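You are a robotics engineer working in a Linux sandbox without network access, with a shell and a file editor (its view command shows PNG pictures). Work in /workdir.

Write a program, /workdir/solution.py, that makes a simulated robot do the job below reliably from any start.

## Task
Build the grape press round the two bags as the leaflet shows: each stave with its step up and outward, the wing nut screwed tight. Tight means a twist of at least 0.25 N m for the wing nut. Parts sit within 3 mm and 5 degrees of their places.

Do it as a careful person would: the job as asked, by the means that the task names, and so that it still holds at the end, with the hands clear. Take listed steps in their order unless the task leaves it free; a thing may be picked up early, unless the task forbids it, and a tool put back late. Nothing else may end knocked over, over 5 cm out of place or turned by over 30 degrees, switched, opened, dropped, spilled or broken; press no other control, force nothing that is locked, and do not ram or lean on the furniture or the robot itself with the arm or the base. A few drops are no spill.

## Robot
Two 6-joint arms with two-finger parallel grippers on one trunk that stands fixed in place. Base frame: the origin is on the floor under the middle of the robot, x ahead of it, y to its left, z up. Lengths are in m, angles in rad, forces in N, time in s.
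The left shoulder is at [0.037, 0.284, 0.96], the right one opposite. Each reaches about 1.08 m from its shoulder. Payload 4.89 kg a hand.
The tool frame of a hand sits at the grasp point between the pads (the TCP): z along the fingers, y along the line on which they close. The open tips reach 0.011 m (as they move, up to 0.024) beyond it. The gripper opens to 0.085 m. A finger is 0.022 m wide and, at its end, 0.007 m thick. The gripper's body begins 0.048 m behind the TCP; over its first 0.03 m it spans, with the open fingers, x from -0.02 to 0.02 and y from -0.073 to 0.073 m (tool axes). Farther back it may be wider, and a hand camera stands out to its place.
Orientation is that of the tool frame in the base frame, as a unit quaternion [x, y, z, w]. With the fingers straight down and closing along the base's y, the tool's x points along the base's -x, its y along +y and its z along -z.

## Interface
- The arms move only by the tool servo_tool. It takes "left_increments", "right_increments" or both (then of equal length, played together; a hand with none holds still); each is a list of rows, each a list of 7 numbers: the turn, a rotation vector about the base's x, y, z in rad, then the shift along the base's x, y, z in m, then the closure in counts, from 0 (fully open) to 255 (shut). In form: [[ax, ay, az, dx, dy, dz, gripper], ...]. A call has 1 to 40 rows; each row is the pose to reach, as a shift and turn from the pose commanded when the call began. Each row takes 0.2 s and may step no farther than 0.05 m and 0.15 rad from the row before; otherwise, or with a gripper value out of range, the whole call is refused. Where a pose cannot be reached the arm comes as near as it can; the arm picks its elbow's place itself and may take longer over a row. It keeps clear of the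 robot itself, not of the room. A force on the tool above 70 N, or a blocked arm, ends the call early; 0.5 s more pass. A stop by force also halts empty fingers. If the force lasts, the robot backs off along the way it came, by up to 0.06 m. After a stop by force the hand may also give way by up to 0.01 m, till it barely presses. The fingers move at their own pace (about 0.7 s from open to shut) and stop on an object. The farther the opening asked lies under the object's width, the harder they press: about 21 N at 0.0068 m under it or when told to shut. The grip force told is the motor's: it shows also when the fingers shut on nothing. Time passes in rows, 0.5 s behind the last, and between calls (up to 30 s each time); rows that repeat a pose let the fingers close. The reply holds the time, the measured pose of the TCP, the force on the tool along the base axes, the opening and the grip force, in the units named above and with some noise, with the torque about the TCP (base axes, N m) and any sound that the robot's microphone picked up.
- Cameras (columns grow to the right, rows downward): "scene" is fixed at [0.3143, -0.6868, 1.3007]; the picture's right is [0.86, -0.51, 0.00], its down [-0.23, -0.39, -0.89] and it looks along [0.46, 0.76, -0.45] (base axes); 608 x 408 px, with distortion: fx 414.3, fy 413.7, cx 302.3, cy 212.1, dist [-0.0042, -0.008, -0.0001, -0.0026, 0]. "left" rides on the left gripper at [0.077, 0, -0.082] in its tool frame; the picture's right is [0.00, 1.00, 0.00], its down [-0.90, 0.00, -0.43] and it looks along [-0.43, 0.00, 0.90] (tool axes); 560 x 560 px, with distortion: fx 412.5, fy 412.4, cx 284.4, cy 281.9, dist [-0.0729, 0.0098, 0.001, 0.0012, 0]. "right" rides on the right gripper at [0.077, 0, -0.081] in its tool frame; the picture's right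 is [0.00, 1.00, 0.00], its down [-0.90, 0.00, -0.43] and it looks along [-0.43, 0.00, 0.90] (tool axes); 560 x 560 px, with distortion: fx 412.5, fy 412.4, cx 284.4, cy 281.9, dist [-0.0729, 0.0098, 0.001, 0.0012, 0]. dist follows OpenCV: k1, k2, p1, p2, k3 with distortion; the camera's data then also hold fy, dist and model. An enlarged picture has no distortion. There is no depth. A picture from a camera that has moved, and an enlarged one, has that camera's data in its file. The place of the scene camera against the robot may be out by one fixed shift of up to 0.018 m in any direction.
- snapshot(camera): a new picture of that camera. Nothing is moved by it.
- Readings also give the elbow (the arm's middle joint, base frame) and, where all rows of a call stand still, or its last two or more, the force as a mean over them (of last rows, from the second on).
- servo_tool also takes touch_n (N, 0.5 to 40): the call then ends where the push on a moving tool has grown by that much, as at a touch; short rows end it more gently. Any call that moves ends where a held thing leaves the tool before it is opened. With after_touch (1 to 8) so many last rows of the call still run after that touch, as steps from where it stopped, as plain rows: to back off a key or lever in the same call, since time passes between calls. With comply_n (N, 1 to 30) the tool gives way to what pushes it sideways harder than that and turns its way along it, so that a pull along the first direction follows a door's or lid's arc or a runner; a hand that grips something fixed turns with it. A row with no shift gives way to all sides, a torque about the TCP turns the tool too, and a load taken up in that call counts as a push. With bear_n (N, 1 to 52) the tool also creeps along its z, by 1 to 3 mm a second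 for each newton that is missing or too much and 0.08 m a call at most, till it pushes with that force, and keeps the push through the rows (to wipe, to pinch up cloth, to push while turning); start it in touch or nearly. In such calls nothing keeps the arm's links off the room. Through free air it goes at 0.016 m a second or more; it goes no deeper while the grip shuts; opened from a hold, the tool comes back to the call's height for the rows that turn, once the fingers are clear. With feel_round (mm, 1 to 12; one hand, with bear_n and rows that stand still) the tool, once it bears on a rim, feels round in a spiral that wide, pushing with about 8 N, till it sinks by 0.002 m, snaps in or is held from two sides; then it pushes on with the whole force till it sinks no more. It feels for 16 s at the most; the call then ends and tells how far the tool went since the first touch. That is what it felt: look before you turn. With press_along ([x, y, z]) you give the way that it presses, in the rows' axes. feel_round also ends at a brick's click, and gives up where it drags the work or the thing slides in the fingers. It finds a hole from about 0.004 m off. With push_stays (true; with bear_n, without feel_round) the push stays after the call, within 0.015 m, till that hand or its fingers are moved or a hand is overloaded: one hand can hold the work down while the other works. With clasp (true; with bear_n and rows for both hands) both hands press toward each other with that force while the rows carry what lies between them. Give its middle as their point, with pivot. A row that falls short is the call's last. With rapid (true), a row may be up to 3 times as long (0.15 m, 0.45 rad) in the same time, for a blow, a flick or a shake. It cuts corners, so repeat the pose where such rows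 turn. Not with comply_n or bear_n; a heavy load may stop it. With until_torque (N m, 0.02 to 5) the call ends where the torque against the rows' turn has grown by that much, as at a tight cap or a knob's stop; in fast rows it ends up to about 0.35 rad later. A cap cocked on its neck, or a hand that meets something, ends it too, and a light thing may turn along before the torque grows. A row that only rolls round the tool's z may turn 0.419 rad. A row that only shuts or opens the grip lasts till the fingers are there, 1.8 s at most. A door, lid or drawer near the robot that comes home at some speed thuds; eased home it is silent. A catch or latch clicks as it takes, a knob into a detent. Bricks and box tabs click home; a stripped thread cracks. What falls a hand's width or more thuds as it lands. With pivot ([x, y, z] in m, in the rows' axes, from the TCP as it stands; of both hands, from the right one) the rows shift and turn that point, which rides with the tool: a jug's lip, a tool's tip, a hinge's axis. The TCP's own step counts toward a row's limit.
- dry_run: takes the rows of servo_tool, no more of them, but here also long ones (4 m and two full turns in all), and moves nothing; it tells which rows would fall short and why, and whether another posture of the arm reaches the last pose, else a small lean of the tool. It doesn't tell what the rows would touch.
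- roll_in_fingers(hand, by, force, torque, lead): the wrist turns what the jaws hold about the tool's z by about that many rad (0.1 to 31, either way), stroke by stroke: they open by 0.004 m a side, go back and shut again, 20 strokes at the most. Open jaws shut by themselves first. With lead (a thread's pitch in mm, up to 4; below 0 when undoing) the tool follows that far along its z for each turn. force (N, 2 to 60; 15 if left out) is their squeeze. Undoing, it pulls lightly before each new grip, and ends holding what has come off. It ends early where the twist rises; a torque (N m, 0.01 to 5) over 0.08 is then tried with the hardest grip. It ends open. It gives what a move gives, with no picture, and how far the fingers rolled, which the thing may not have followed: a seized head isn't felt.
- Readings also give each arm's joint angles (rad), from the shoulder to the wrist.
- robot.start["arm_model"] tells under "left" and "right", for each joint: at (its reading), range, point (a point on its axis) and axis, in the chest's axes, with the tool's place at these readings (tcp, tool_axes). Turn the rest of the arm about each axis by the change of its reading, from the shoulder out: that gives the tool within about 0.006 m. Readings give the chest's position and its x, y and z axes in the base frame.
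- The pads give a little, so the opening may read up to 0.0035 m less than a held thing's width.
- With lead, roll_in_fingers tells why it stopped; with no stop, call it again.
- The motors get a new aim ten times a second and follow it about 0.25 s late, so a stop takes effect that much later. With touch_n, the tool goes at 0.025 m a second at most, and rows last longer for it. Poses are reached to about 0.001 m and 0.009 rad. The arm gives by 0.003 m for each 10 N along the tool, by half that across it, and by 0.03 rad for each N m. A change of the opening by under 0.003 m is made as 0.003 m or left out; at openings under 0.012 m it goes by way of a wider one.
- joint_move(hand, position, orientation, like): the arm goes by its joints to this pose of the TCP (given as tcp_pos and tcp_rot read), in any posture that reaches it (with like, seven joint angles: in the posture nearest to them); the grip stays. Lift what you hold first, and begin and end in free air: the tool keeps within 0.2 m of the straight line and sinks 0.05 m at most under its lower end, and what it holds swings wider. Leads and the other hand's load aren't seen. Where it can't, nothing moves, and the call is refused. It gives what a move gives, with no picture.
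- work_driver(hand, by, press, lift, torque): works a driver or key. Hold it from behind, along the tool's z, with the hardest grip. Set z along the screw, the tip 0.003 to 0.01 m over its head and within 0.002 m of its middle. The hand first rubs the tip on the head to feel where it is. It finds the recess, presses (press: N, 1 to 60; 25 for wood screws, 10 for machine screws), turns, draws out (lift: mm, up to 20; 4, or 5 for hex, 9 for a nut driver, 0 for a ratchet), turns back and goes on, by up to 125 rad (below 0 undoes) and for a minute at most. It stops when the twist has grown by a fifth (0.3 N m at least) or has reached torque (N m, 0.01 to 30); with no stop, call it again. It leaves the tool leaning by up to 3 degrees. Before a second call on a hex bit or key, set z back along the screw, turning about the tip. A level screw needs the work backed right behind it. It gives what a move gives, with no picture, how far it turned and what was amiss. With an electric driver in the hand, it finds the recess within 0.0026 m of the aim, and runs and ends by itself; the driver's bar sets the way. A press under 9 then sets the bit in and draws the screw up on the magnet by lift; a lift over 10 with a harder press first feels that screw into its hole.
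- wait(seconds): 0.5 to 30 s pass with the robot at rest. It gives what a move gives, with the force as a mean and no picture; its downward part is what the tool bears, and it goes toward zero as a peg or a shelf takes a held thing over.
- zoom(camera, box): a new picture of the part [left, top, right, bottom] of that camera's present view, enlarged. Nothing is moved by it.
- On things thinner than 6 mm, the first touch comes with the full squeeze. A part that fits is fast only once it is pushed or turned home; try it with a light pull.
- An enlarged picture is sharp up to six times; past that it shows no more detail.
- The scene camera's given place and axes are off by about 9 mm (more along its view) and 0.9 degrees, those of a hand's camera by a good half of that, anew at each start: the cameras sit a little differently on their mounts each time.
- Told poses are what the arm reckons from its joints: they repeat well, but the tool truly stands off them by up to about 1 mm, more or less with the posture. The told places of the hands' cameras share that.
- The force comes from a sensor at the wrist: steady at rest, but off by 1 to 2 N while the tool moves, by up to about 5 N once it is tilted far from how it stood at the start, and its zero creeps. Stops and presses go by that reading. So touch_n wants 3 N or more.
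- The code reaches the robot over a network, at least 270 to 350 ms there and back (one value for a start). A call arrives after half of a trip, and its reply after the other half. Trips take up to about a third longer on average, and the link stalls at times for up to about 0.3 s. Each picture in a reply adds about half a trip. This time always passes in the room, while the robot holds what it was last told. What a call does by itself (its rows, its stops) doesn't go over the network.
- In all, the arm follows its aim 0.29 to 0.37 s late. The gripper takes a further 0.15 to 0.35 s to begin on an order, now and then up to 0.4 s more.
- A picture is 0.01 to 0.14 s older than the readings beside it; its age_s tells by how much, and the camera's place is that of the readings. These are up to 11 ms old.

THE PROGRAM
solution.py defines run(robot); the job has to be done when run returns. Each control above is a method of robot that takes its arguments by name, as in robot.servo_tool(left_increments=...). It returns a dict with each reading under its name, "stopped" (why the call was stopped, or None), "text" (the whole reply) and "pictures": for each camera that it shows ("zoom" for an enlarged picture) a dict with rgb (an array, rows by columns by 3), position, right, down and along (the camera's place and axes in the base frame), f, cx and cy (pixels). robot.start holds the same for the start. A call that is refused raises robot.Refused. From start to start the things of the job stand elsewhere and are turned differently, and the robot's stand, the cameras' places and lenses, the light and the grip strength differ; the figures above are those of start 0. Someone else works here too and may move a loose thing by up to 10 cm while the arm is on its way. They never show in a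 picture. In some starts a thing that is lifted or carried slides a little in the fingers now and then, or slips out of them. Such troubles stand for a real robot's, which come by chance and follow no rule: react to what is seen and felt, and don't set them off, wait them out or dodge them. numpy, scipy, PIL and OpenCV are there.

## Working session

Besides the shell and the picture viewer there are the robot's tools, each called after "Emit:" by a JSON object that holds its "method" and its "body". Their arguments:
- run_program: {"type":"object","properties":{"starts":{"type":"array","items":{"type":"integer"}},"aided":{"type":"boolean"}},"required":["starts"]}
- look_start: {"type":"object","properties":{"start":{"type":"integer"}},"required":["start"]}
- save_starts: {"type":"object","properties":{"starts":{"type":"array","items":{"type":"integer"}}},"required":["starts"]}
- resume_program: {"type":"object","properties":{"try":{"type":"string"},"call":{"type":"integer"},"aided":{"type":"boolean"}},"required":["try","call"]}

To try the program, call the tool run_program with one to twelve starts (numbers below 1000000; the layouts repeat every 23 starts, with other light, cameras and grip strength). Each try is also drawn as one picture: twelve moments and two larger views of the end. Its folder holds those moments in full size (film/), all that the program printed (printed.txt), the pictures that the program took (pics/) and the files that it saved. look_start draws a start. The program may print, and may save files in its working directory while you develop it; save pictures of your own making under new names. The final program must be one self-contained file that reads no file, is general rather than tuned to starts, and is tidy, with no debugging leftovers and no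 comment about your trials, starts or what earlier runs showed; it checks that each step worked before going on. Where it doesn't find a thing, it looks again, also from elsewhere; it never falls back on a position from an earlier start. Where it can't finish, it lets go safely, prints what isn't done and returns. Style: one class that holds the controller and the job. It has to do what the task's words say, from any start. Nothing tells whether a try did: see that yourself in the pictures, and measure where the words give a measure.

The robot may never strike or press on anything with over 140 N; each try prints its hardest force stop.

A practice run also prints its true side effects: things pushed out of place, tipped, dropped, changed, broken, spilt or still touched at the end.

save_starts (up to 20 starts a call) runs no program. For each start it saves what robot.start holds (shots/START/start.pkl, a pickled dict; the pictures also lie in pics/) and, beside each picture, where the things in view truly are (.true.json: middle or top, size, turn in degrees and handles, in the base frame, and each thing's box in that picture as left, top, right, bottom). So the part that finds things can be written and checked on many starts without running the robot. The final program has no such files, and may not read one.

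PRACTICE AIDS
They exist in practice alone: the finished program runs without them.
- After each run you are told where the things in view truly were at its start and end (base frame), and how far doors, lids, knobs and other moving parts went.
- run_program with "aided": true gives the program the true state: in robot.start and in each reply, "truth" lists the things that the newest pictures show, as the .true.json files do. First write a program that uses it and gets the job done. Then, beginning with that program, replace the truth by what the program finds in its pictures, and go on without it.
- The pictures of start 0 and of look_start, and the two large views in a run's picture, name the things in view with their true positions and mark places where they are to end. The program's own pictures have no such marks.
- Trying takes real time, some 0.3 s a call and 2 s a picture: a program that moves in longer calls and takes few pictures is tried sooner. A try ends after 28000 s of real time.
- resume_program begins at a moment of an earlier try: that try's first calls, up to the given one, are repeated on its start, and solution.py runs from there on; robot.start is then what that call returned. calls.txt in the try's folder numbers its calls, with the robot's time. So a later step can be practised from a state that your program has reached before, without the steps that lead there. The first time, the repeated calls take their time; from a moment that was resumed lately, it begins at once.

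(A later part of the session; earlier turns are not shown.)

```bash
cd /workdir; ls; ls src dev keep; wc -l src/*; cat dev/mk.sh
```

```text
__pycache__
dev
keep
pics
runs
shots
solution.py
src
start0
dev:
ba.py
bagba.py
base.py
col.py
col2.py
det.py
det2.py
dims.py
dims2.py
ed.py
embed.py
ends.py
f.sh
fitpress.py
fp2.py
geo.py
h0.py
hooks.py
hv.py
inhand.py
lean129.pkl
lf.py
lib.py
ly.py
m2.py
meas.py
mk.sh
mk2.py
mock.py
mockdrop.py
mont.py
mp.py
off1.py
pl.py
pl2.py
rect.py
rp.py
s21.pkl
sheet.py
sheet_left.png
sheet_right.png
sheet_scene.png
show.py
sm.py
state.py
sup.py
t_data.py
t_drop.py
t_exp.py
t_job.py
t_survey.py
tieba.py
tight.py
top.py
tp.py
v.png

keep:
final_022.py
src_021
src_022

src:
00_head.py
05_init.py
10_geometry.py
20_arm.py
30_pictures.py
40_finding.py
45_strays.py
50_planning.py
60_handling.py
70_job.py
90_run.py
   65 src/00_head.py
   20 src/05_init.py
  133 src/10_geometry.py
  157 src/20_arm.py
  202 src/30_pictures.py
  208 src/40_finding.py
  174 src/45_strays.py
  272 src/50_planning.py
  300 src/60_handling.py
  132 src/70_job.py
    2 src/90_run.py
 1665 total
#!/bin/bash
# mk.sh [tail.py ...] : builds solution.py from the sources, with the practice hooks if a tail is named
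cd /workdir
if [ -n "$1" ]; then cat src/[0-8]*.py dev/hooks.py > solution.py; for f in "$@"; do cat dev/$f >> solution.py; done; else cat src/[0-9]*.py > solution.py; fi
python3 -m py_compile solution.py && wc -l solution.py
```

```bash
cd /workdir; cat src/00_head.py src/05_init.py src/10_geometry.py src/20_arm.py
```

```text
"""Builds the grape press: bags, staves, hoop, boards, block and wing nut, in the leaflet's order.

Every part is known as a set of convex pieces. These serve to find it in the hand cameras'
pictures (colour first, then its outline), to plan grips that are in reach and clear of the rest,
and to see how it sits in the fingers and in the press. Poses are 4 x 4 matrices in the base frame.
"""
from itertools import takewhile
from types import SimpleNamespace as Record

import cv2
import numpy as np
from numpy.linalg import inv, norm
from scipy.optimize import least_squares, linear_sum_assignment
from scipy.spatial import ConvexHull
from scipy.spatial.transform import Rotation

HANDS = ("left", "right")
TABLE = 0.74                          # height of the table top
TABLE_EDGE = 0.605                    # its near edge
MID_TABLE = 0.82                      # parts are raised here if they can be, so one that falls stays on the table
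TIPPING = (0.72, 0.83)                # between these x a part may be set on its edge
LEAFLET = 1.01                        # about where the leaflet's stand begins
AREA = (0.58, 1.16, -0.66, 0.78)      # where parts may lie: x from, x to, y from, y to

# The press, from the table up; its x axis points away from the spout.
FLOOR = 0.034
RING_TOP = 0.0535
SPINDLE_TOP = 0.181
THREAD_TOP = 0.170                    # where the nut comes to rest before it is turned
SOCKET_RADIUS = 0.061
BAG_TOP = FLOOR + 0.068
STEP_TOP = FLOOR + 0.084
STAVE_TOP = FLOOR + 0.108
BATTEN_TOP = BAG_TOP + 0.028
BLOCK_TOP = BATTEN_TOP + 0.030
STAVE_PITCH = 0.036                   # between the slots of a rack
RACK_FLOOR = 0.006
RACK_TOP = 0.0255
THREAD_PITCH = 0.002
TWIST = 0.25                          # that the nut needs, in N m

TRAVEL = TABLE + SPINDLE_TOP + 0.014  # nothing that travels hangs lower than this
SAG = 0.025                           # more, for a bare hand or a wide part, which may swing down
FULL_REACH = 0.808                    # from shoulder to wrist, with the elbow still a little bent
WRIST_OFFSET = 0.134                  # of the wrist from the arm's plane, inward
FULL_ROLL = 2.95                      # of the last joint, either way
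STEEPEST = 1.0                        # lean of the tool, with the wrist still clear of the table
OPEN = 0.085
RELEASE = 0.005                       # how much wider than a part the fingers open to let it go
SURE = 0.6                            # the share of an outline that must lie on edges for a thing to count as seen
TRIES = 20                            # at getting one part to its place
SEARCHES = 3                          # of the whole table for a part that isn't to be seen
SHIFTS = (0, 0.04, -0.04)             # of the viewpoints, from one look at the table to the next
SEARCH = np.array([(0, 0), (0, 0), (1, 0), (-1, 0), (0, 1), (0, -1), (2, 0), (-2, 0)])   # tries at a hole
LEANS = np.radians([0] + [side * lean for lean in (4, 7, 10, 14, 18, 23, 28, 34, 40, 46) for side in (1, -1)])
SLANTS = (0, -0.13, 0.13, -0.24, 0.24)

COUNT = {"rack": 2, "board": 2, "block": 1, "bag": 2, "hoop": 1, "nut": 1, "stave": 12}
ENTRY = {"bag": RING_TOP, "stave": RING_TOP, "hoop": STAVE_TOP, "board": STAVE_TOP,
         "block": SPINDLE_TOP, "nut": SPINDLE_TOP}      # where a part's foot meets its guides
COLOUR = {"press": "red", "nut": "red", "bag": "purple", "hoop": "black",
          "stave": "wood", "board": "wood", "block": "wood", "rack": "wood", "tie": "wood"}


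class GrapePress:
    def __init__(self, robot):
        self.robot = robot
        self.shapes = self.part_shapes()
        self.tool, self.width, self.reading = {}, {}, None
        self.note(robot.start)
        self.opening = dict.fromkeys(HANDS, OPEN)           # as ordered
        self.held = dict.fromkeys(HANDS)                    # the part in a hand, and its pose in the tool frame
        self.shoulder = {hand: np.add(robot.start["chest position"], robot.start["arm_model"][hand]["point"][0])
                         for hand in HANDS}
        self.mount = {hand: inv(self.tool[hand]) @ self.told_camera(robot.start["pictures"][hand]) for hand in HANDS}
        self.mount_error = {hand: np.eye(4) for hand in HANDS}
        self.calibrated = set()
        self.grey = {}
        self.clouds = {}
        self.random = np.random.default_rng(0)
        self.failed = []                                    # tool poses at which a fallen part couldn't be had
        self.futile = []                                    # plans that came to nothing at the present step
        self.press = {}                                     # its pose as each arm reckons it
        self.things = []                                    # all else on the table

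    # ------------------------------------------------------------------ geometry

    @staticmethod
    def pose(at=(0, 0, 0), yaw=0.0, turn=None):
        """A pose from a position and a yaw, or a rotation vector."""
        T = np.eye(4)
        T[:3, :3] = cv2.Rodrigues(np.array((0, 0, yaw) if turn is None else turn, float))[0]
        T[:3, 3] = at
        return T

    @staticmethod
    def put(T, points):
        return np.asarray(points, float) @ T[:3, :3].T + T[:3, 3]

    @staticmethod
    def turn_of(T):
        return Rotation.from_matrix(T[:3, :3]).as_rotvec()

    @staticmethod
    def yaw_of(T):
        return np.arctan2(T[1, 0], T[0, 0])

    @classmethod
    def near(cls, A, B, distance, angle):
        return norm(A[:3, 3] - B[:3, 3]) < distance and norm(cls.turn_of(inv(A) @ B)) < angle

    @staticmethod
    def wrap(angle):
        return (angle + np.pi) % (2 * np.pi) - np.pi

    @staticmethod
    def prism(outline, low, high):
        """Corners of an upright prism, from measures in mm."""
        return np.array([(x, y, z) for z in (low, high) for x, y in outline]) / 1000

    @classmethod
    def box(cls, xs, ys, zs):
        return cls.prism([(x, y) for x in xs for y in ys], *zs)

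    @staticmethod
    def arc(radius, corners, half=np.pi):
        angles = np.linspace(-half, half, corners + 1)
        return np.c_[radius * np.cos(angles), radius * np.sin(angles)]

    @classmethod
    def part_shapes(cls):
        """Convex pieces of each kind of thing. Bags and boards have their origin on the press's axis."""
        prism, box, arc = cls.prism, cls.box, cls.arc

        def segment(radius, flat):
            return arc(radius, 16, np.arccos(flat / radius))

        inner, outer = arc(64.2, 36), arc(66.7, 36)
        spout = prism(arc(6, 12), -117, -90)[:, [2, 0, 1]] + (0, 0, 0.035)
        wing = np.r_[box((-4, 4), (15, 26.5), (12, 30.5)), box((-2, 2), (13, 29), (12, 30.5)),
                     box((-2, 2), (15, 26.5), (9.5, 33))]
        sack = arc(1, 20, np.pi / 2)
        feet = [cls.put(cls.pose(yaw=k * 2 * np.pi / 3), box((70, 122), (-11, 11), (0, 4))) for k in range(3)]
        return {
            "press": [np.r_[prism(arc(96, 48), 32, 47.4), prism(arc(90, 48), 27, 32)],
                      cls.put(cls.pose(yaw=np.pi / 12), prism(arc(72, 12), 30, RING_TOP * 1000)),
                      prism(arc(7, 12), 30, SPINDLE_TOP * 1000), spout] + feet,
            "bag": [np.r_[prism(sack * (38.3, 46.6) + (10.4, 0), 3.5, 62), prism(sack * (36, 45) + (11, 0), 1, 64.6),
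                          prism(sack * (20, 25) + (13, 0), 0, 66.6)]],
            "tie": [prism(arc(4.7, 16) + (24, 0), 64.7, 68.2),
                    prism(np.r_[arc(0.75, 6) + (24.3, -6.3), arc(0.75, 6) + (28.3, -21.3)], 66.4, 67.2)],
            "stave": [box((-5, 5), (-12.5, 12.5), (0, 84)),
                      np.r_[box((-5, 1), (-12.5, 12.5), (84, 103)), box((-5, -2), (-12.5, 12.5), (103, 108))]],
            "rack": [box((-21, 21), (-104.7, 104.7), (0, 25.5))],
            "hoop": [prism(np.r_[inner[k:k + 2], outer[k:k + 2]], 0, 15.5) for k in range(36)]
                    + [box((-5.8, 5.8), (side * 66, side * 89.6), (0.5, 15)) for side in (-1, 1)],
            "board": [prism(segment(53.4, 8.8), 0, 11.6), box((18, 30), (-30, 30), (11.6, 27.4))],
            "block": [prism(arc(29, 32), 0, 30)],
            "nut": [prism(arc(20, 24), 0, 4.7), prism(arc(14, 24), 4.7, 26)] + [wing, wing * (1, -1, 1)],
        }

    @staticmethod
    def socket_rims():
        """Points on the inner and outer top edges of the ring of sockets, and the edges' directions."""
        angles, along = np.repeat(np.arange(12) * np.pi / 6, 7), np.tile(np.linspace(-0.012, 0.012, 7), 12)
        out = np.c_[np.cos(angles), np.sin(angles), 0 * angles]
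        tangents = np.cross((0, 0, 1), out)
        points = [out * radius + tangents * along[:, None] + (0, 0, RING_TOP) for radius in (0.0526, 0.0695)]
        return np.vstack(points), np.vstack([tangents] * 2)

    @staticmethod
    def tip(width):
        """How far the finger tips reach beyond the tool's centre point at this opening."""
        return np.sqrt(0.0575 ** 2 - (width / 2 - 0.0055) ** 2) - 0.033

    @classmethod
    def hand_shape(cls, width):
        """Convex pieces of the hand at this opening, in the tool frame; the two pads come first."""
        box, y, z = cls.box, width * 500, cls.tip(width) * 1000
        elbow_y, elbow_z = np.interp(y, (0, 20, 42.5), (56, 62, 63)), np.interp(y, (0, 20, 42.5), (-63, -74, -87))
        knuckle = box((-14.5, 14.5), (y + 1, y + 14), (z - 50, z - 38))
        joint = box((-14.5, 14.5), (y + 19, y + 31), (z - 57, z - 45))
        finger = [box((-11, 11), (y, y + 7.5), (z - 38, z)),
                  box((-7.5, 7.5), (y + 7, y + 13), (z - 38, z - 6)), np.r_[knuckle, joint],
                  np.r_[knuckle, box((-19.5, 19.5), (7, 20), (-84, -62))],
                  np.r_[joint, box((-14, 14), (elbow_y - 24, elbow_y + 7), (elbow_z - 7, elbow_z + 6))]]
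        return [piece * (1, side, 1) for piece in finger for side in (1, -1)] + [
            np.r_[box((-18, 18), (-23, 23), (-60, -48)), box((-21, 21), (-44, 44), (-105, -76))],
            cls.prism(cls.arc(41, 12), -200, -92), cls.prism(cls.arc(62, 12), -300, -185),
            box((-57, -28), (-18, 18), (-130, -88)), box((35, 102), (-16, 16), (-130, -84))]

    @staticmethod
    def surface(piece, step):
        """Points spread over the faces of a convex piece, its corners among them."""
        points = [piece]
        for a, b, c in piece[ConvexHull(piece).simplices]:
            count = int(max(norm(b - a), norm(c - a), norm(c - b)) / step) + 1
            u, v = np.mgrid[:count + 1, :count + 1]
            points.append(a + (np.outer(u[u + v <= count], b - a) + np.outer(v[u + v <= count], c - a)) / count)
        points = np.vstack(points)
        return np.vstack([piece, points[np.unique(np.round(points / step), axis=0, return_index=True)[1]]])

    @staticmethod
    def walls(pieces):
        """Pieces as they hinder a hand that comes from above: the lines round each one's plan, and its top."""
        return [(ConvexHull(piece[:, :2]).equations, piece[:, 2].max()) for piece in pieces]

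    @staticmethod
    def room(points, walls):
        """The least level distance from the points to what stands higher than they are; below zero if they meet."""
        points = points[np.argsort(points[:, 2])]
        room = 0.05
        for lines, top in walls:
            lower = points[:np.searchsorted(points[:, 2], top + 0.0004), :2]
            if len(lower):
                room = min(room, (lines[:, :2] @ lower.T + lines[:, 2:]).max(axis=0).min())
        return room

    # ------------------------------------------------------------------ the arms

    def note(self, reading):
        self.reading = reading
        for hand in HANDS:
            turn = Rotation.from_quat(reading[hand + "_tcp_rot"]).as_rotvec()
            self.tool[hand] = self.pose(reading[hand + "_tcp_pos"], turn=turn)
            self.width[hand] = max(reading[hand + "_width"], 0.0)
        return reading

    @classmethod
    def tool_pose(cls, at, yaw=0.0, lean=(0, 0)):
        """Fingers down and the camera on the robot's side, turned by yaw, then leant by a level rotation vector."""
        return cls.pose(at, turn=(*lean, 0)) @ cls.pose(yaw=yaw) @ np.diag([-1.0, 1, -1, 1])

    def wrist(self, hand, T):
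        """The arm's level way ahead for a tool pose, the way of its last link but one, and where that link begins."""
        axis = T[..., :3, 2]
        centre = T[..., :3, 3] - 0.242 * axis
        span = centre - self.shoulder[hand]
        aside = np.arcsin(WRIST_OFFSET / np.maximum(norm(span[..., :2], axis=-1), 0.2))
        heading = np.arctan2(span[..., 1], span[..., 0]) + (aside if hand == "left" else -aside)
        ahead = np.stack([np.cos(heading), np.sin(heading), 0 * heading], axis=-1)
        link = np.cross(axis, np.cross((0, 0, 1), ahead))
        link /= norm(link, axis=-1, keepdims=True)
        return ahead, link, centre - 0.1 * link

    def posture(self, hand, T):
        """For a tool pose: the distance from shoulder to wrist, the last joint's roll and the arm's heading."""
        ahead, link, wrist = self.wrist(hand, T)
        span = wrist - self.shoulder[hand]
        roll = np.arctan2(-(link * T[..., :3, 1]).sum(-1), -(link * T[..., :3, 0]).sum(-1))
        return np.hypot((span * ahead).sum(-1), span[..., 2]), roll, np.arctan2(ahead[..., 1], ahead[..., 0])

    def arm_clear(self, hand, T, walls):
        """Whether the wrist and the forearm, which hang low behind a leaning tool, pass over these things."""
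        ahead, _, wrist = self.wrist(hand, T)
        outward = np.cross((0, 0, 1 if hand == "left" else -1), ahead)
        underside = [wrist + WRIST_OFFSET * (out * outward - back * ahead) - (0, 0, 0.08)
                     for out, back in ((0, 0), (0.5, 0), (1, 0), (1, 0.5), (1, 1))]
        return self.room(np.array(underside), walls) > 0.04

    def reaches(self, hand, T, spare=0.0):
        stretch, roll, _ = self.posture(hand, T)
        return (stretch < FULL_REACH - spare) & (abs(roll) < FULL_ROLL)

    def lowest(self, hand):
        """Points in the tool frame that may hang lowest: the pads, the camera and what is held."""
        pieces = self.hand_shape(self.width[hand])
        points = pieces[:4] + pieces[-2:]
        if self.held[hand]:
            points.append(self.put(self.held[hand].seat, np.vstack(self.shapes[self.held[hand].part.kind])))
        return np.vstack(points)

    def within_reach(self, hand, T, points):
        """The pose, leant away from the shoulder about its lowest point as far as the arm's length asks."""
        leant = T
        for angle in np.arange(0.01, 0.8, 0.01):
            stretch, _, heading = self.posture(hand, leant)
            if stretch <= FULL_REACH:
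                break
            hanging = self.put(T, points)
            foot = hanging[hanging[:, 2] < hanging[:, 2].min() + 0.004].mean(axis=0)
            axis = np.array([np.sin(heading), -np.cos(heading), 0])
            leant = self.pose(foot, turn=angle * axis) @ self.pose(-foot) @ T
            leant[2, 3] += max(0, hanging[:, 2].min() - self.put(leant, points)[:, 2].min() - 0.002)
        return leant

    def raised(self, hand, T, level=None):
        """The pose moved up, where need be, till nothing on the hand hangs below that level, or that of travel."""
        if level is None:
            level = TRAVEL + (0 if self.held[hand] and self.held[hand].part.kind == "stave" else SAG)
        return self.above(T, max(0, level - self.put(T, self.lowest(hand))[:, 2].min()))

    def way(self, hand, goals, step, turn=0.1, start=None):
        """Poses from the present one through the goals. The wrist rolls within its range, and between two
        goals nothing on the hand hangs lower than it does at one of them."""
        def numbers(T):
            swing = np.cross((0, 0, -1), T[:3, 2])
            lean = swing * np.arccos(np.clip(-T[2, 2], -1, 1)) / max(norm(swing), 1e-9)
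            yaw = self.yaw_of(self.pose(turn=-lean) @ T @ np.diag([-1.0, 1, -1, 1]))
            _, roll, heading = self.posture(hand, T)
            return np.r_[T[:3, 3], heading + roll + self.wrap(yaw - heading - roll), lean[:2]]

        def foot(T):
            return self.put(T, points)[:, 2].min()

        poses, points, start = [], self.lowest(hand), self.tool[hand] if start is None else start
        for goal in goals:
            here, there, floor = numbers(start), numbers(goal), min(foot(start), foot(goal))
            count = int(max(norm((there - here)[:3]) / step, norm((there - here)[3:]) / turn)) + 1
            for v in np.linspace(here, there, count + 1)[1:]:
                T = self.tool_pose(v[:3], v[3], v[4:])
                poses.append(self.within_reach(hand, self.above(T, max(0, floor - foot(T))), points))
            start = goal
        return poses

    def play(self, ways, **options):
        """Runs the hands through their poses, together; a number among them sets a new opening."""
        longest = (0.14, 0.42) if options.get("rapid") else (0.048, 0.145)
        ways = {hand: list(way) for hand, way in ways.items()}
        while any(ways.values()):
            rows = {}
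            for hand, way in ways.items():
                start, last, rows[hand] = self.tool[hand], np.zeros(6), []
                while way and len(rows[hand]) < 36:
                    goal = way.pop(0)
                    if np.isscalar(goal):
                        self.opening[hand], row = goal, last
                    else:
                        turn = self.turn_of(goal @ inv(start))
                        other = turn * (1 - 2 * np.pi / max(norm(turn), 1e-9))
                        row = np.r_[min(turn, other, key=lambda t: norm(t - last[:3])), goal[:3, 3] - start[:3, 3]]
                    count = int(max(norm((row - last)[3:]) / longest[0], norm((row - last)[:3]) / longest[1])) + 1
                    rows[hand] += [[*map(float, r), self.closure(hand)] for r in np.linspace(last, row, count + 1)[1:]]
                    last = row
                    if norm(last[:3]) > 3.6:
                        break
            length = max(map(len, rows.values()))
            increments = {hand + "_increments": r + r[-1:] * (length - len(r)) for hand, r in rows.items() if r}
            if self.note(self.robot.servo_tool(**increments, **options))["stopped"]:
                break
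        return self.reading["stopped"]

    def closure(self, hand):
        return int(round(255 * (1 - np.clip(self.opening[hand], 0, OPEN) / OPEN)))

    def travel(self, goals):
        """Brings hands to these poses by a way that clears the things on the table. Tells whether they got there."""
        ways = {hand: [] for hand in goals}
        for hand, goal in goals.items():
            corners = [self.tool[hand], self.raised(hand, self.tool[hand]), self.raised(hand, goal), goal]
            for start, end in zip(corners, corners[1:]):
                if not np.allclose(start, end, atol=1e-3):
                    leg = self.way(hand, [end], 0.055, 0.3, start)
                    ways[hand] += leg + leg[-1:]
        self.play(ways, rapid=True)
        return all(self.near(self.tool[hand], way[-1], 0.01, 0.1) for hand, way in ways.items() if way)

    def park(self, hand):
        """Takes a hand out of the other's way."""
        aside = self.tool_pose((0.60, 0.55 if hand == "left" else -0.55, 1.10))
        return self.near(self.tool[hand], aside, 0.02, 0.2) or self.travel({hand: aside})

    def go(self, hand, goal):
        """Brings one hand to a pose, once the other is out of its way."""
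        return self.park(HANDS[hand == "left"]) and self.travel({hand: goal})

    def withdraw(self):
        """Opens and parks both hands, beginning with the one that is farther across."""
        self.opening = dict.fromkeys(HANDS, OPEN)
        for hand in sorted(HANDS, key=lambda hand: self.tool[hand][1, 3] / self.shoulder[hand][1]):
            self.park(hand)

    def above(self, T, height):
        return self.pose((0, 0, height)) @ T
```

```bash
cd /workdir; cat src/50_planning.py
```

```text
    # ------------------------------------------------------------------ planning grips

    @staticmethod
    def bites(kind, upright):
        """Where the pads may take a part.

        Each is a point between the pads, the line along which they close, the width there and how far below
        the point the tips go (all in mm), and a cost.
        """
        along_x, along_y, along_z = np.eye(3)
        radial = [np.array((np.cos(angle), np.sin(angle), 0)) for angle in np.radians(np.arange(360))]
        if kind == "bag" and upright:
            widths = {y: np.sqrt(50 ** 2 - max(abs(y) - 11, 0) ** 2) - 9 for y in (0, -22, 22, -24, 24)}
            return [((9 + width / 2, y, z), along_x, width, 12, abs(y) / 6 + extra)
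                    for y, width in widths.items() for z, extra in ((40, 0), (48, 1), (56, 2.5))]
        if kind == "bag":
            return [((x, 0, 34), along_z, 68, 9.5, 0) for x in (18.5, 40.5)] + [((29.5, 0, 34), along_x, 41, 12, 0)]
        if kind == "stave":
            return [((-2, 0, 94), along_x, 6, 8.5, 0)] * upright + [
                ((0, 0, z), line, width, depth, cost + extra) for line, width in ((along_x, 10), (along_y, 25))
                for z, cost in ((70, 4), (54, 5), (38, 7), (96, 6)) if width > 10 or z < 84
                for depth, extra in ((9, 0), (3.2, 2), (1.6, 6)) if depth == 9 or not upright]
        if kind == "hoop":
            return [((0, y, 9), along_x, 11.6, 7.5, abs(y) / 4 - 20) for y in (-80, 80, -83, 83)] + [
                (65.5 * radial[angle] + (0, 0, 9), radial[angle], 4, 7.5, 3)
                for angle in (0, 30, 55, 125, 150, 180, 210, 235, 305, 330)]
        if kind == "board":
            return [((x, 0, 21), along_y, 60, 7.5, abs(x - 24) / 5) for x in (24, 20)] + [
                ((24, y, 21), along_x, 12, 7.5, abs(y) / 12) for y in (0, -18, 18, -20, 20)] + [
                ((31, 0, 6), along_x, 44.6, 7.5, 3), ((45, 0, 5.8), along_z, 11.6, 6, 3),
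                ((12.5, 0, 5.8), along_z, 11.6, 3.7, 4)] * (not upright)
        if kind == "block":
            return [((0, 0, 20), line, 58, 11, 0) for line in radial[:180:30]]
        return [((0, 0, 17), along_x, 28, 10, 0), ((0, 0, 22), along_y, 58, 10, 4)] + [
            ((0, y, 16.5), along_z, 33, 10, 4) for y in (-17, 17)]

    def holds(self, part, rough=False):
        """Ways to take a part as it lies, as tool poses in the part's frame.

        The tool may lean about the line on which it closes. A slant of that line itself lengthens the reach.
        The pads then bring a thin part in line with them, but leave a wide one as it stands: that is a rough grip.
        Where one finger has to go under the part, the hand comes down short of it and then moves in.
        """
        holds, middle = [], self.middle(part.kind, part.pose)
        upright = bool(part.pose[2, 2] > 0.85)
        for point, line, width, depth, cost in self.bites(part.kind, upright):
            point, line = self.put(part.pose, np.divide(point, 1000)), part.pose[:3, :3] @ line
            width, depth = width / 1000, min(depth / 1000, point[2] - TABLE - 0.0015)
            if abs(line[2]) > 0.87:
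                continue
            before = self.pose((0, 0, -2 * depth - 0.005)) if abs(line[2]) > 0.6 else np.eye(4)
            for closing in (line, -line):
                frame, level = self.pose(point), np.cross(closing, (0, 0, -1)) / norm(line[:2])
                frame[:3, :3] = np.c_[level, closing, np.cross(level, closing)]
                bite, out_of_sight = inv(part.pose) @ frame, 100 * max(0, (frame[:3, 3] - middle) @ level - 0.02)
                slants = SLANTS + (-0.35, 0.35) * (not upright)
                for slant in slants if part.kind != "stave" and (rough or width < 0.02) else (0,):
                    short = 0 if part.kind == "bag" else (width / 2 + 0.016) * abs(slant)
                    if 2 * depth - short - width / 2 * abs(slant) < (0.006 if slant else 0.003):
                        continue
                    for lean in LEANS:
                        beyond = (depth - short - 0.011 * abs(np.sin(lean))) / np.cos(lean)
                        leant = self.pose(turn=(0, lean, 0)) @ self.pose((0, 0, beyond - self.tip(width)))
                        approach = bite @ self.pose(turn=(slant, 0, 0)) @ leant
                        holds.append(Record(bite=bite, width=width, slant=abs(slant), approach=approach,
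                                            grip=approach if width > 0.02 else bite @ leant,
                                            cost=cost + out_of_sight + (slant / 0.06) ** 2, before=before, taking=None))
        return [hold for hold in holds
                if not any(self.near(part.pose @ hold.approach, T, 0.04, 0.5) for T in self.failed)]

    def strain(self, hand, T):
        """A cost for tool poses that lean or come near the arm's limits; infinite beyond them."""
        stretch, roll, _ = self.posture(hand, self.above(T, 0.04))
        lean = np.arccos(np.clip(-T[..., 2, 2], -1, 1))
        cost = (lean / 0.4) ** 2 + (roll / 2.6) ** 4 + np.exp((stretch - FULL_REACH) / 0.015) + stretch
        return np.where((stretch < FULL_REACH) & (abs(roll) < FULL_ROLL) & (lean < STEEPEST), cost, np.inf)

    def misgiving(self, hand, hold):
        """A cost for a grip like those that have more than once failed to get this part in."""
        alike = sum(plan.hand == hand and self.near(plan.hold.grip, hold.grip, 0.02, 0.6) for plan in self.futile)
        return 4 * max(0, alike - 1)

    def options(self, part, places, holds):
        """Grips that are in reach both where the part lies and at one of these places; the cheapest first."""
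        if not holds:
            return []
        approaches = part.pose @ np.array([hold.approach for hold in holds])
        grips, costs = np.array([hold.grip for hold in holds]), np.array([hold.cost for hold in holds])
        options = []
        for hand in HANDS:
            taking = costs + self.strain(hand, approaches) + [self.misgiving(hand, hold) for hold in holds]
            for place in places:
                total = taking + self.strain(hand, self.press[hand] @ place @ grips)
                options += [(total[k], hand, k, place) for k in np.flatnonzero(np.isfinite(total))]
        return sorted(options, key=lambda option: option[0])

    def clearance(self, T, opening, walls):
        """How close the hand comes to things at this pose."""
        key = round(opening, 3)
        if key not in self.clouds:
            self.clouds[key] = np.vstack([self.surface(piece, 0.003 if piece[:, 2].max() > -0.08 else 0.01)
                                          for piece in self.hand_shape(key)])
        points = self.put(T, self.clouds[key])
        return self.room(points, walls) if points[:, 2].min() > TABLE + 0.0008 else -1

    def cramp(self, T, opening, walls):
        """A cost for want of room; infinite if there is too little."""
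        room = self.clearance(T, opening, walls)
        return np.inf if room < 0.0012 else (max(0.006 - room, 0) / 0.003) ** 2

    def taking(self, part, hold, walls, others):
        """A cost for want of room round a grip, and the opening to come with. The shut pads must meet nothing else."""
        T = part.pose @ hold.approach
        openings = [(min(hold.width + 0.02, OPEN), 0), (hold.width + 0.012, 0.5)]
        openings += [(hold.width + 0.007, 3)] * self.astray(part)
        cost, opening = min((self.cramp(T @ hold.before, opening, walls) + extra, opening)
                            for opening, extra in openings)
        free = cost < np.inf and all(self.clearance(T, width, others) > 0.001 for width in (hold.width, opening))
        return (cost if free else np.inf), opening

    def plan(self, part, places, holds=None):
        """The best way for one hand to bring a part to one of these places, or None."""
        holds = self.holds(part) if holds is None else holds
        best, tested = Record(cost=np.inf), 0
        options = self.options(part, places, holds)
        near_part = self.walls(self.surroundings("left", part.pose[:3, 3], radius=0.4))
        beside_part = self.walls(self.surroundings("left", self.middle(part.kind, part.pose), part, 0.08))
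        near_place = self.walls(self.surroundings("left", (self.press["left"] @ places[0])[:3, 3], part, 0.4))
        for cost, hand, k, place in options:
            if cost >= best.cost or tested > 600:
                break
            hold = holds[k]
            hold.taking = hold.taking or self.taking(part, hold, near_part, beside_part)
            cost += hold.taking[0]
            if cost < best.cost:
                start, goal = part.pose @ hold.approach, self.press[hand] @ place @ hold.grip
                cost += self.cramp(goal, hold.width + RELEASE, near_place)
                if not (self.arm_clear(hand, start, near_part) and self.arm_clear(hand, goal, near_place)):
                    cost += 30
                tested += 1
            if cost < best.cost:
                best = Record(cost=cost, part=part, hand=hand, hold=hold, opening=hold.taking[1], place=place,
                              final=True, tipped=False)
        return best if best.cost < np.inf else None

    def stations(self, part, rests=None, zone=(0, 0.92)):
        """Free spots on the table, the handiest first, each with the poses in which a part can be set down there."""
        rests = rests or [self.pose(yaw=yaw) for yaw in np.arange(8) * np.pi / 4]
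        rests = [self.pose(-self.middle(part.kind, T)) @ T for T in rests]
        rests = [self.above(T, -np.vstack(self.pieces(part.kind, T))[:, 2].min()) for T in rests]
        radius = norm(np.vstack(self.pieces(part.kind, rests[0]))[:, :2], axis=1).max()
        disc = np.pad(np.vstack([self.arc(r, 36) for r in np.linspace(0, radius, 5)]), ((0, 0), (0, 1)))
        walls = self.walls(self.surroundings("left", self.press["left"][:3, 3], part, 1.0))
        area = (max(zone[0], TABLE_EDGE + 0.025 + radius), zone[1], -0.56, 0.59)
        spots = [spot for spot in self.table_grid(area, 0.03, 0).reshape(-1, 3) if self.room(disc + spot, walls) > 0.03]
        handy = (part.pose[:3, 3] + 2 * self.press["left"][:3, 3]) / 3 - (0.12, 0, 0)
        spots.sort(key=lambda spot: norm(spot - handy) + 2 * max(0, TIPPING[0] - spot[0]))
        return [[inv(self.press["left"]) @ self.pose(spot) @ T for T in rests] for spot in spots]

    def detour(self, part, onward, rests=None, stride=1):
        """A plan that sets the part down, upright or in one of these ways, where onward() has a plan for it."""
        lying, holds = part.pose, self.holds(part, rough=True)
        for station in self.stations(part, rests)[:40:stride]:
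            plan = self.plan(part, station, holds)
            if plan:
                part.pose = self.press[plan.hand] @ plan.place
                then, part.pose = onward(), lying
                if then:
                    plan.cost, plan.final = plan.cost + then.cost + 1, False
                    return plan

    def by_station(self, part, places):
        """A plan that stands the part at a station, to go on from there to one of these places; or None."""
        return self.detour(part, lambda: self.plan(part, places))

    def on_edge(self, part, grip, opening):
        """The least tilt at which a hand with this grip can set a part down, and some poses with that tilt."""
        corners = np.vstack(self.shapes[part.kind])
        fingers = self.put(grip, np.vstack(self.hand_shape(opening)))
        for tilt in np.arange(0, np.pi, 0.04):
            T = self.pose(turn=(0, tilt, 0)) @ self.pose(yaw=-np.arctan2(grip[1, 2], grip[0, 2]))
            up = T[2, :3]
            if -up @ grip[:3, 2] > np.cos(STEEPEST - 0.02) and min(fingers @ up) > min(corners @ up) + 0.002:
                break
        return tilt, [self.pose(yaw=yaw) @ T for yaw in (0, -0.5, 0.5)]

    def tumble(self, part):
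        """A plan that stands a part on its edge, as nearly upright as may be, to sink back on its foot; or None."""
        choices = []
        for hold in self.holds(part, rough=True):
            tilt, rests = self.on_edge(part, hold.grip, hold.width + 0.02 * hold.slant + RELEASE)
            strain = min(self.strain(hand, part.pose @ hold.approach) for hand in HANDS)
            if tilt < 1.5 and strain < np.inf:
                choices.append((strain + 60 * tilt, hold, rests))
        walls = self.walls(self.surroundings("left", part.pose[:3, 3], part, 0.28))
        for _, hold, rests in sorted(choices, key=lambda choice: choice[0]):
            if self.cramp(part.pose @ hold.approach, hold.width + 0.012, walls) < np.inf:
                for station in self.stations(part, rests, TIPPING):
                    plan = self.plan(part, station, [hold])
                    if plan:
                        plan.final, plan.tipped = False, True
                        return plan

    def rescue(self, part, places):
        """A plan for a part that has fallen or sits badly, or None.

        It may first have to be moved to free space; a stave, to be laid with its top toward the robot.
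        """
        def flat(yaws):
            return [self.pose(yaw=yaw) @ self.pose(turn=(0, -np.pi / 2, 0)) @ self.pose(yaw=roll)
                    for yaw in yaws for roll in np.arange(4) * np.pi / 2]

        def righting():
            if part.kind == "stave":
                return self.detour(part, lambda: self.by_station(part, places), flat((-0.8, 0.8)))
            return self.tumble(part)

        plan = self.plan(part, places) or self.by_station(part, places) or righting()
        for yaw in (0, 0.8, -0.8, 1.6, -1.6, 2.4, -2.4, np.pi):
            rests = flat([np.pi + yaw]) if part.kind == "stave" else [self.pose(yaw=yaw) @ part.pose]
            plan = plan or self.detour(part, righting, rests, 10)
        return plan

    def slack(self, hand):
        """The opening at which the fingers let go of what they hold."""
        return min(max(self.held[hand].hold.width, self.width[hand], 0.008) + RELEASE, OPEN)

    def lands(self, hand, place):
        """Whether the hand can set the part down at this place, as the part really sits in it."""
        held = self.held[hand]
        T = self.press[hand] @ place @ inv(held.seat)
        walls = self.walls(self.surroundings(hand, T[:3, 3], held.part, 0.28))
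        return self.reaches(hand, self.above(T, 0.02)) and self.clearance(T, self.slack(hand), walls) > -0.001

    def retreat(self, plan):
        """A plan that brings the part in the hand to a station, upright or else on its edge; or None."""
        hand, part = plan.hand, plan.part
        _, tilted = self.on_edge(part, inv(self.held[hand].seat), self.slack(hand))
        for station in self.stations(part) + self.stations(part, tilted, TIPPING):
            for place in sorted(station, key=lambda T: norm(self.turn_of(inv(T) @ plan.place))):
                if self.lands(hand, place):
                    return Record(part=part, hand=hand, place=place, final=False, tipped=place[2, 2] < 0.999)

    def way_free(self, part):
        """A hand, a pose in which its shut fingers bear on a hemmed-in part, and a shift toward free space; or None."""
        middle = self.middle(part.kind, part.pose)
        walls = self.walls(self.surroundings("left", middle, part, 0.4))
        points = np.vstack([self.surface(piece, 0.005) for piece in self.pieces(part.kind, part.pose)])
        shadow = points * (1, 1, 0)
        gaps = [(wall, min(self.room(shadow, [wall]), 0.004) - 0.002) for wall in walls]

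        def slides(shift):
            on_table = min(TABLE_EDGE + 0.08, middle[0]) < (middle + shift)[0] < max(middle[0], 0.95)
            return on_table and all(self.room(shadow + share * shift, [wall]) > gap
                                    for wall, gap in gaps for share in (0.25, 0.5))

        shifts = list(filter(slides, (np.r_[xy, 0] for length in (0.03, 0.06) for xy in self.arc(length, 24))))
        shifts.sort(key=lambda shift: 0.005 * self.random.normal() - self.room(shadow + shift, walls)
                    - 0.2 * norm(shift) + 0.5 * max(0, (middle + shift)[0] - 0.88))
        for shift in shifts[:12]:
            best = (np.inf,)
            for spot in self.random.choice(points, 150):
                top = points[norm((points - spot)[:, :2], axis=1) < 0.008, 2].max()
                T = self.tool_pose((*spot[:2], top), self.random.uniform(-2, 2), self.random.normal(0, 0.2, 2))
                T = T @ self.pose((0, 0, -self.tip(0)))
                cost, hand = min((self.strain(hand, T) + 200 * norm((spot - middle)[:2]), hand) for hand in HANDS)
                way = [self.pose(share * shift) @ T for share in (0, 0.5, 1)]
                if cost < best[0] and all(self.clearance(G, 0, walls) > 0.003 and self.arm_clear(hand, G, walls)
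                                          for G in way):
                    best = cost, hand, T, shift
            if best[0] < np.inf:
                return best[1:]
```

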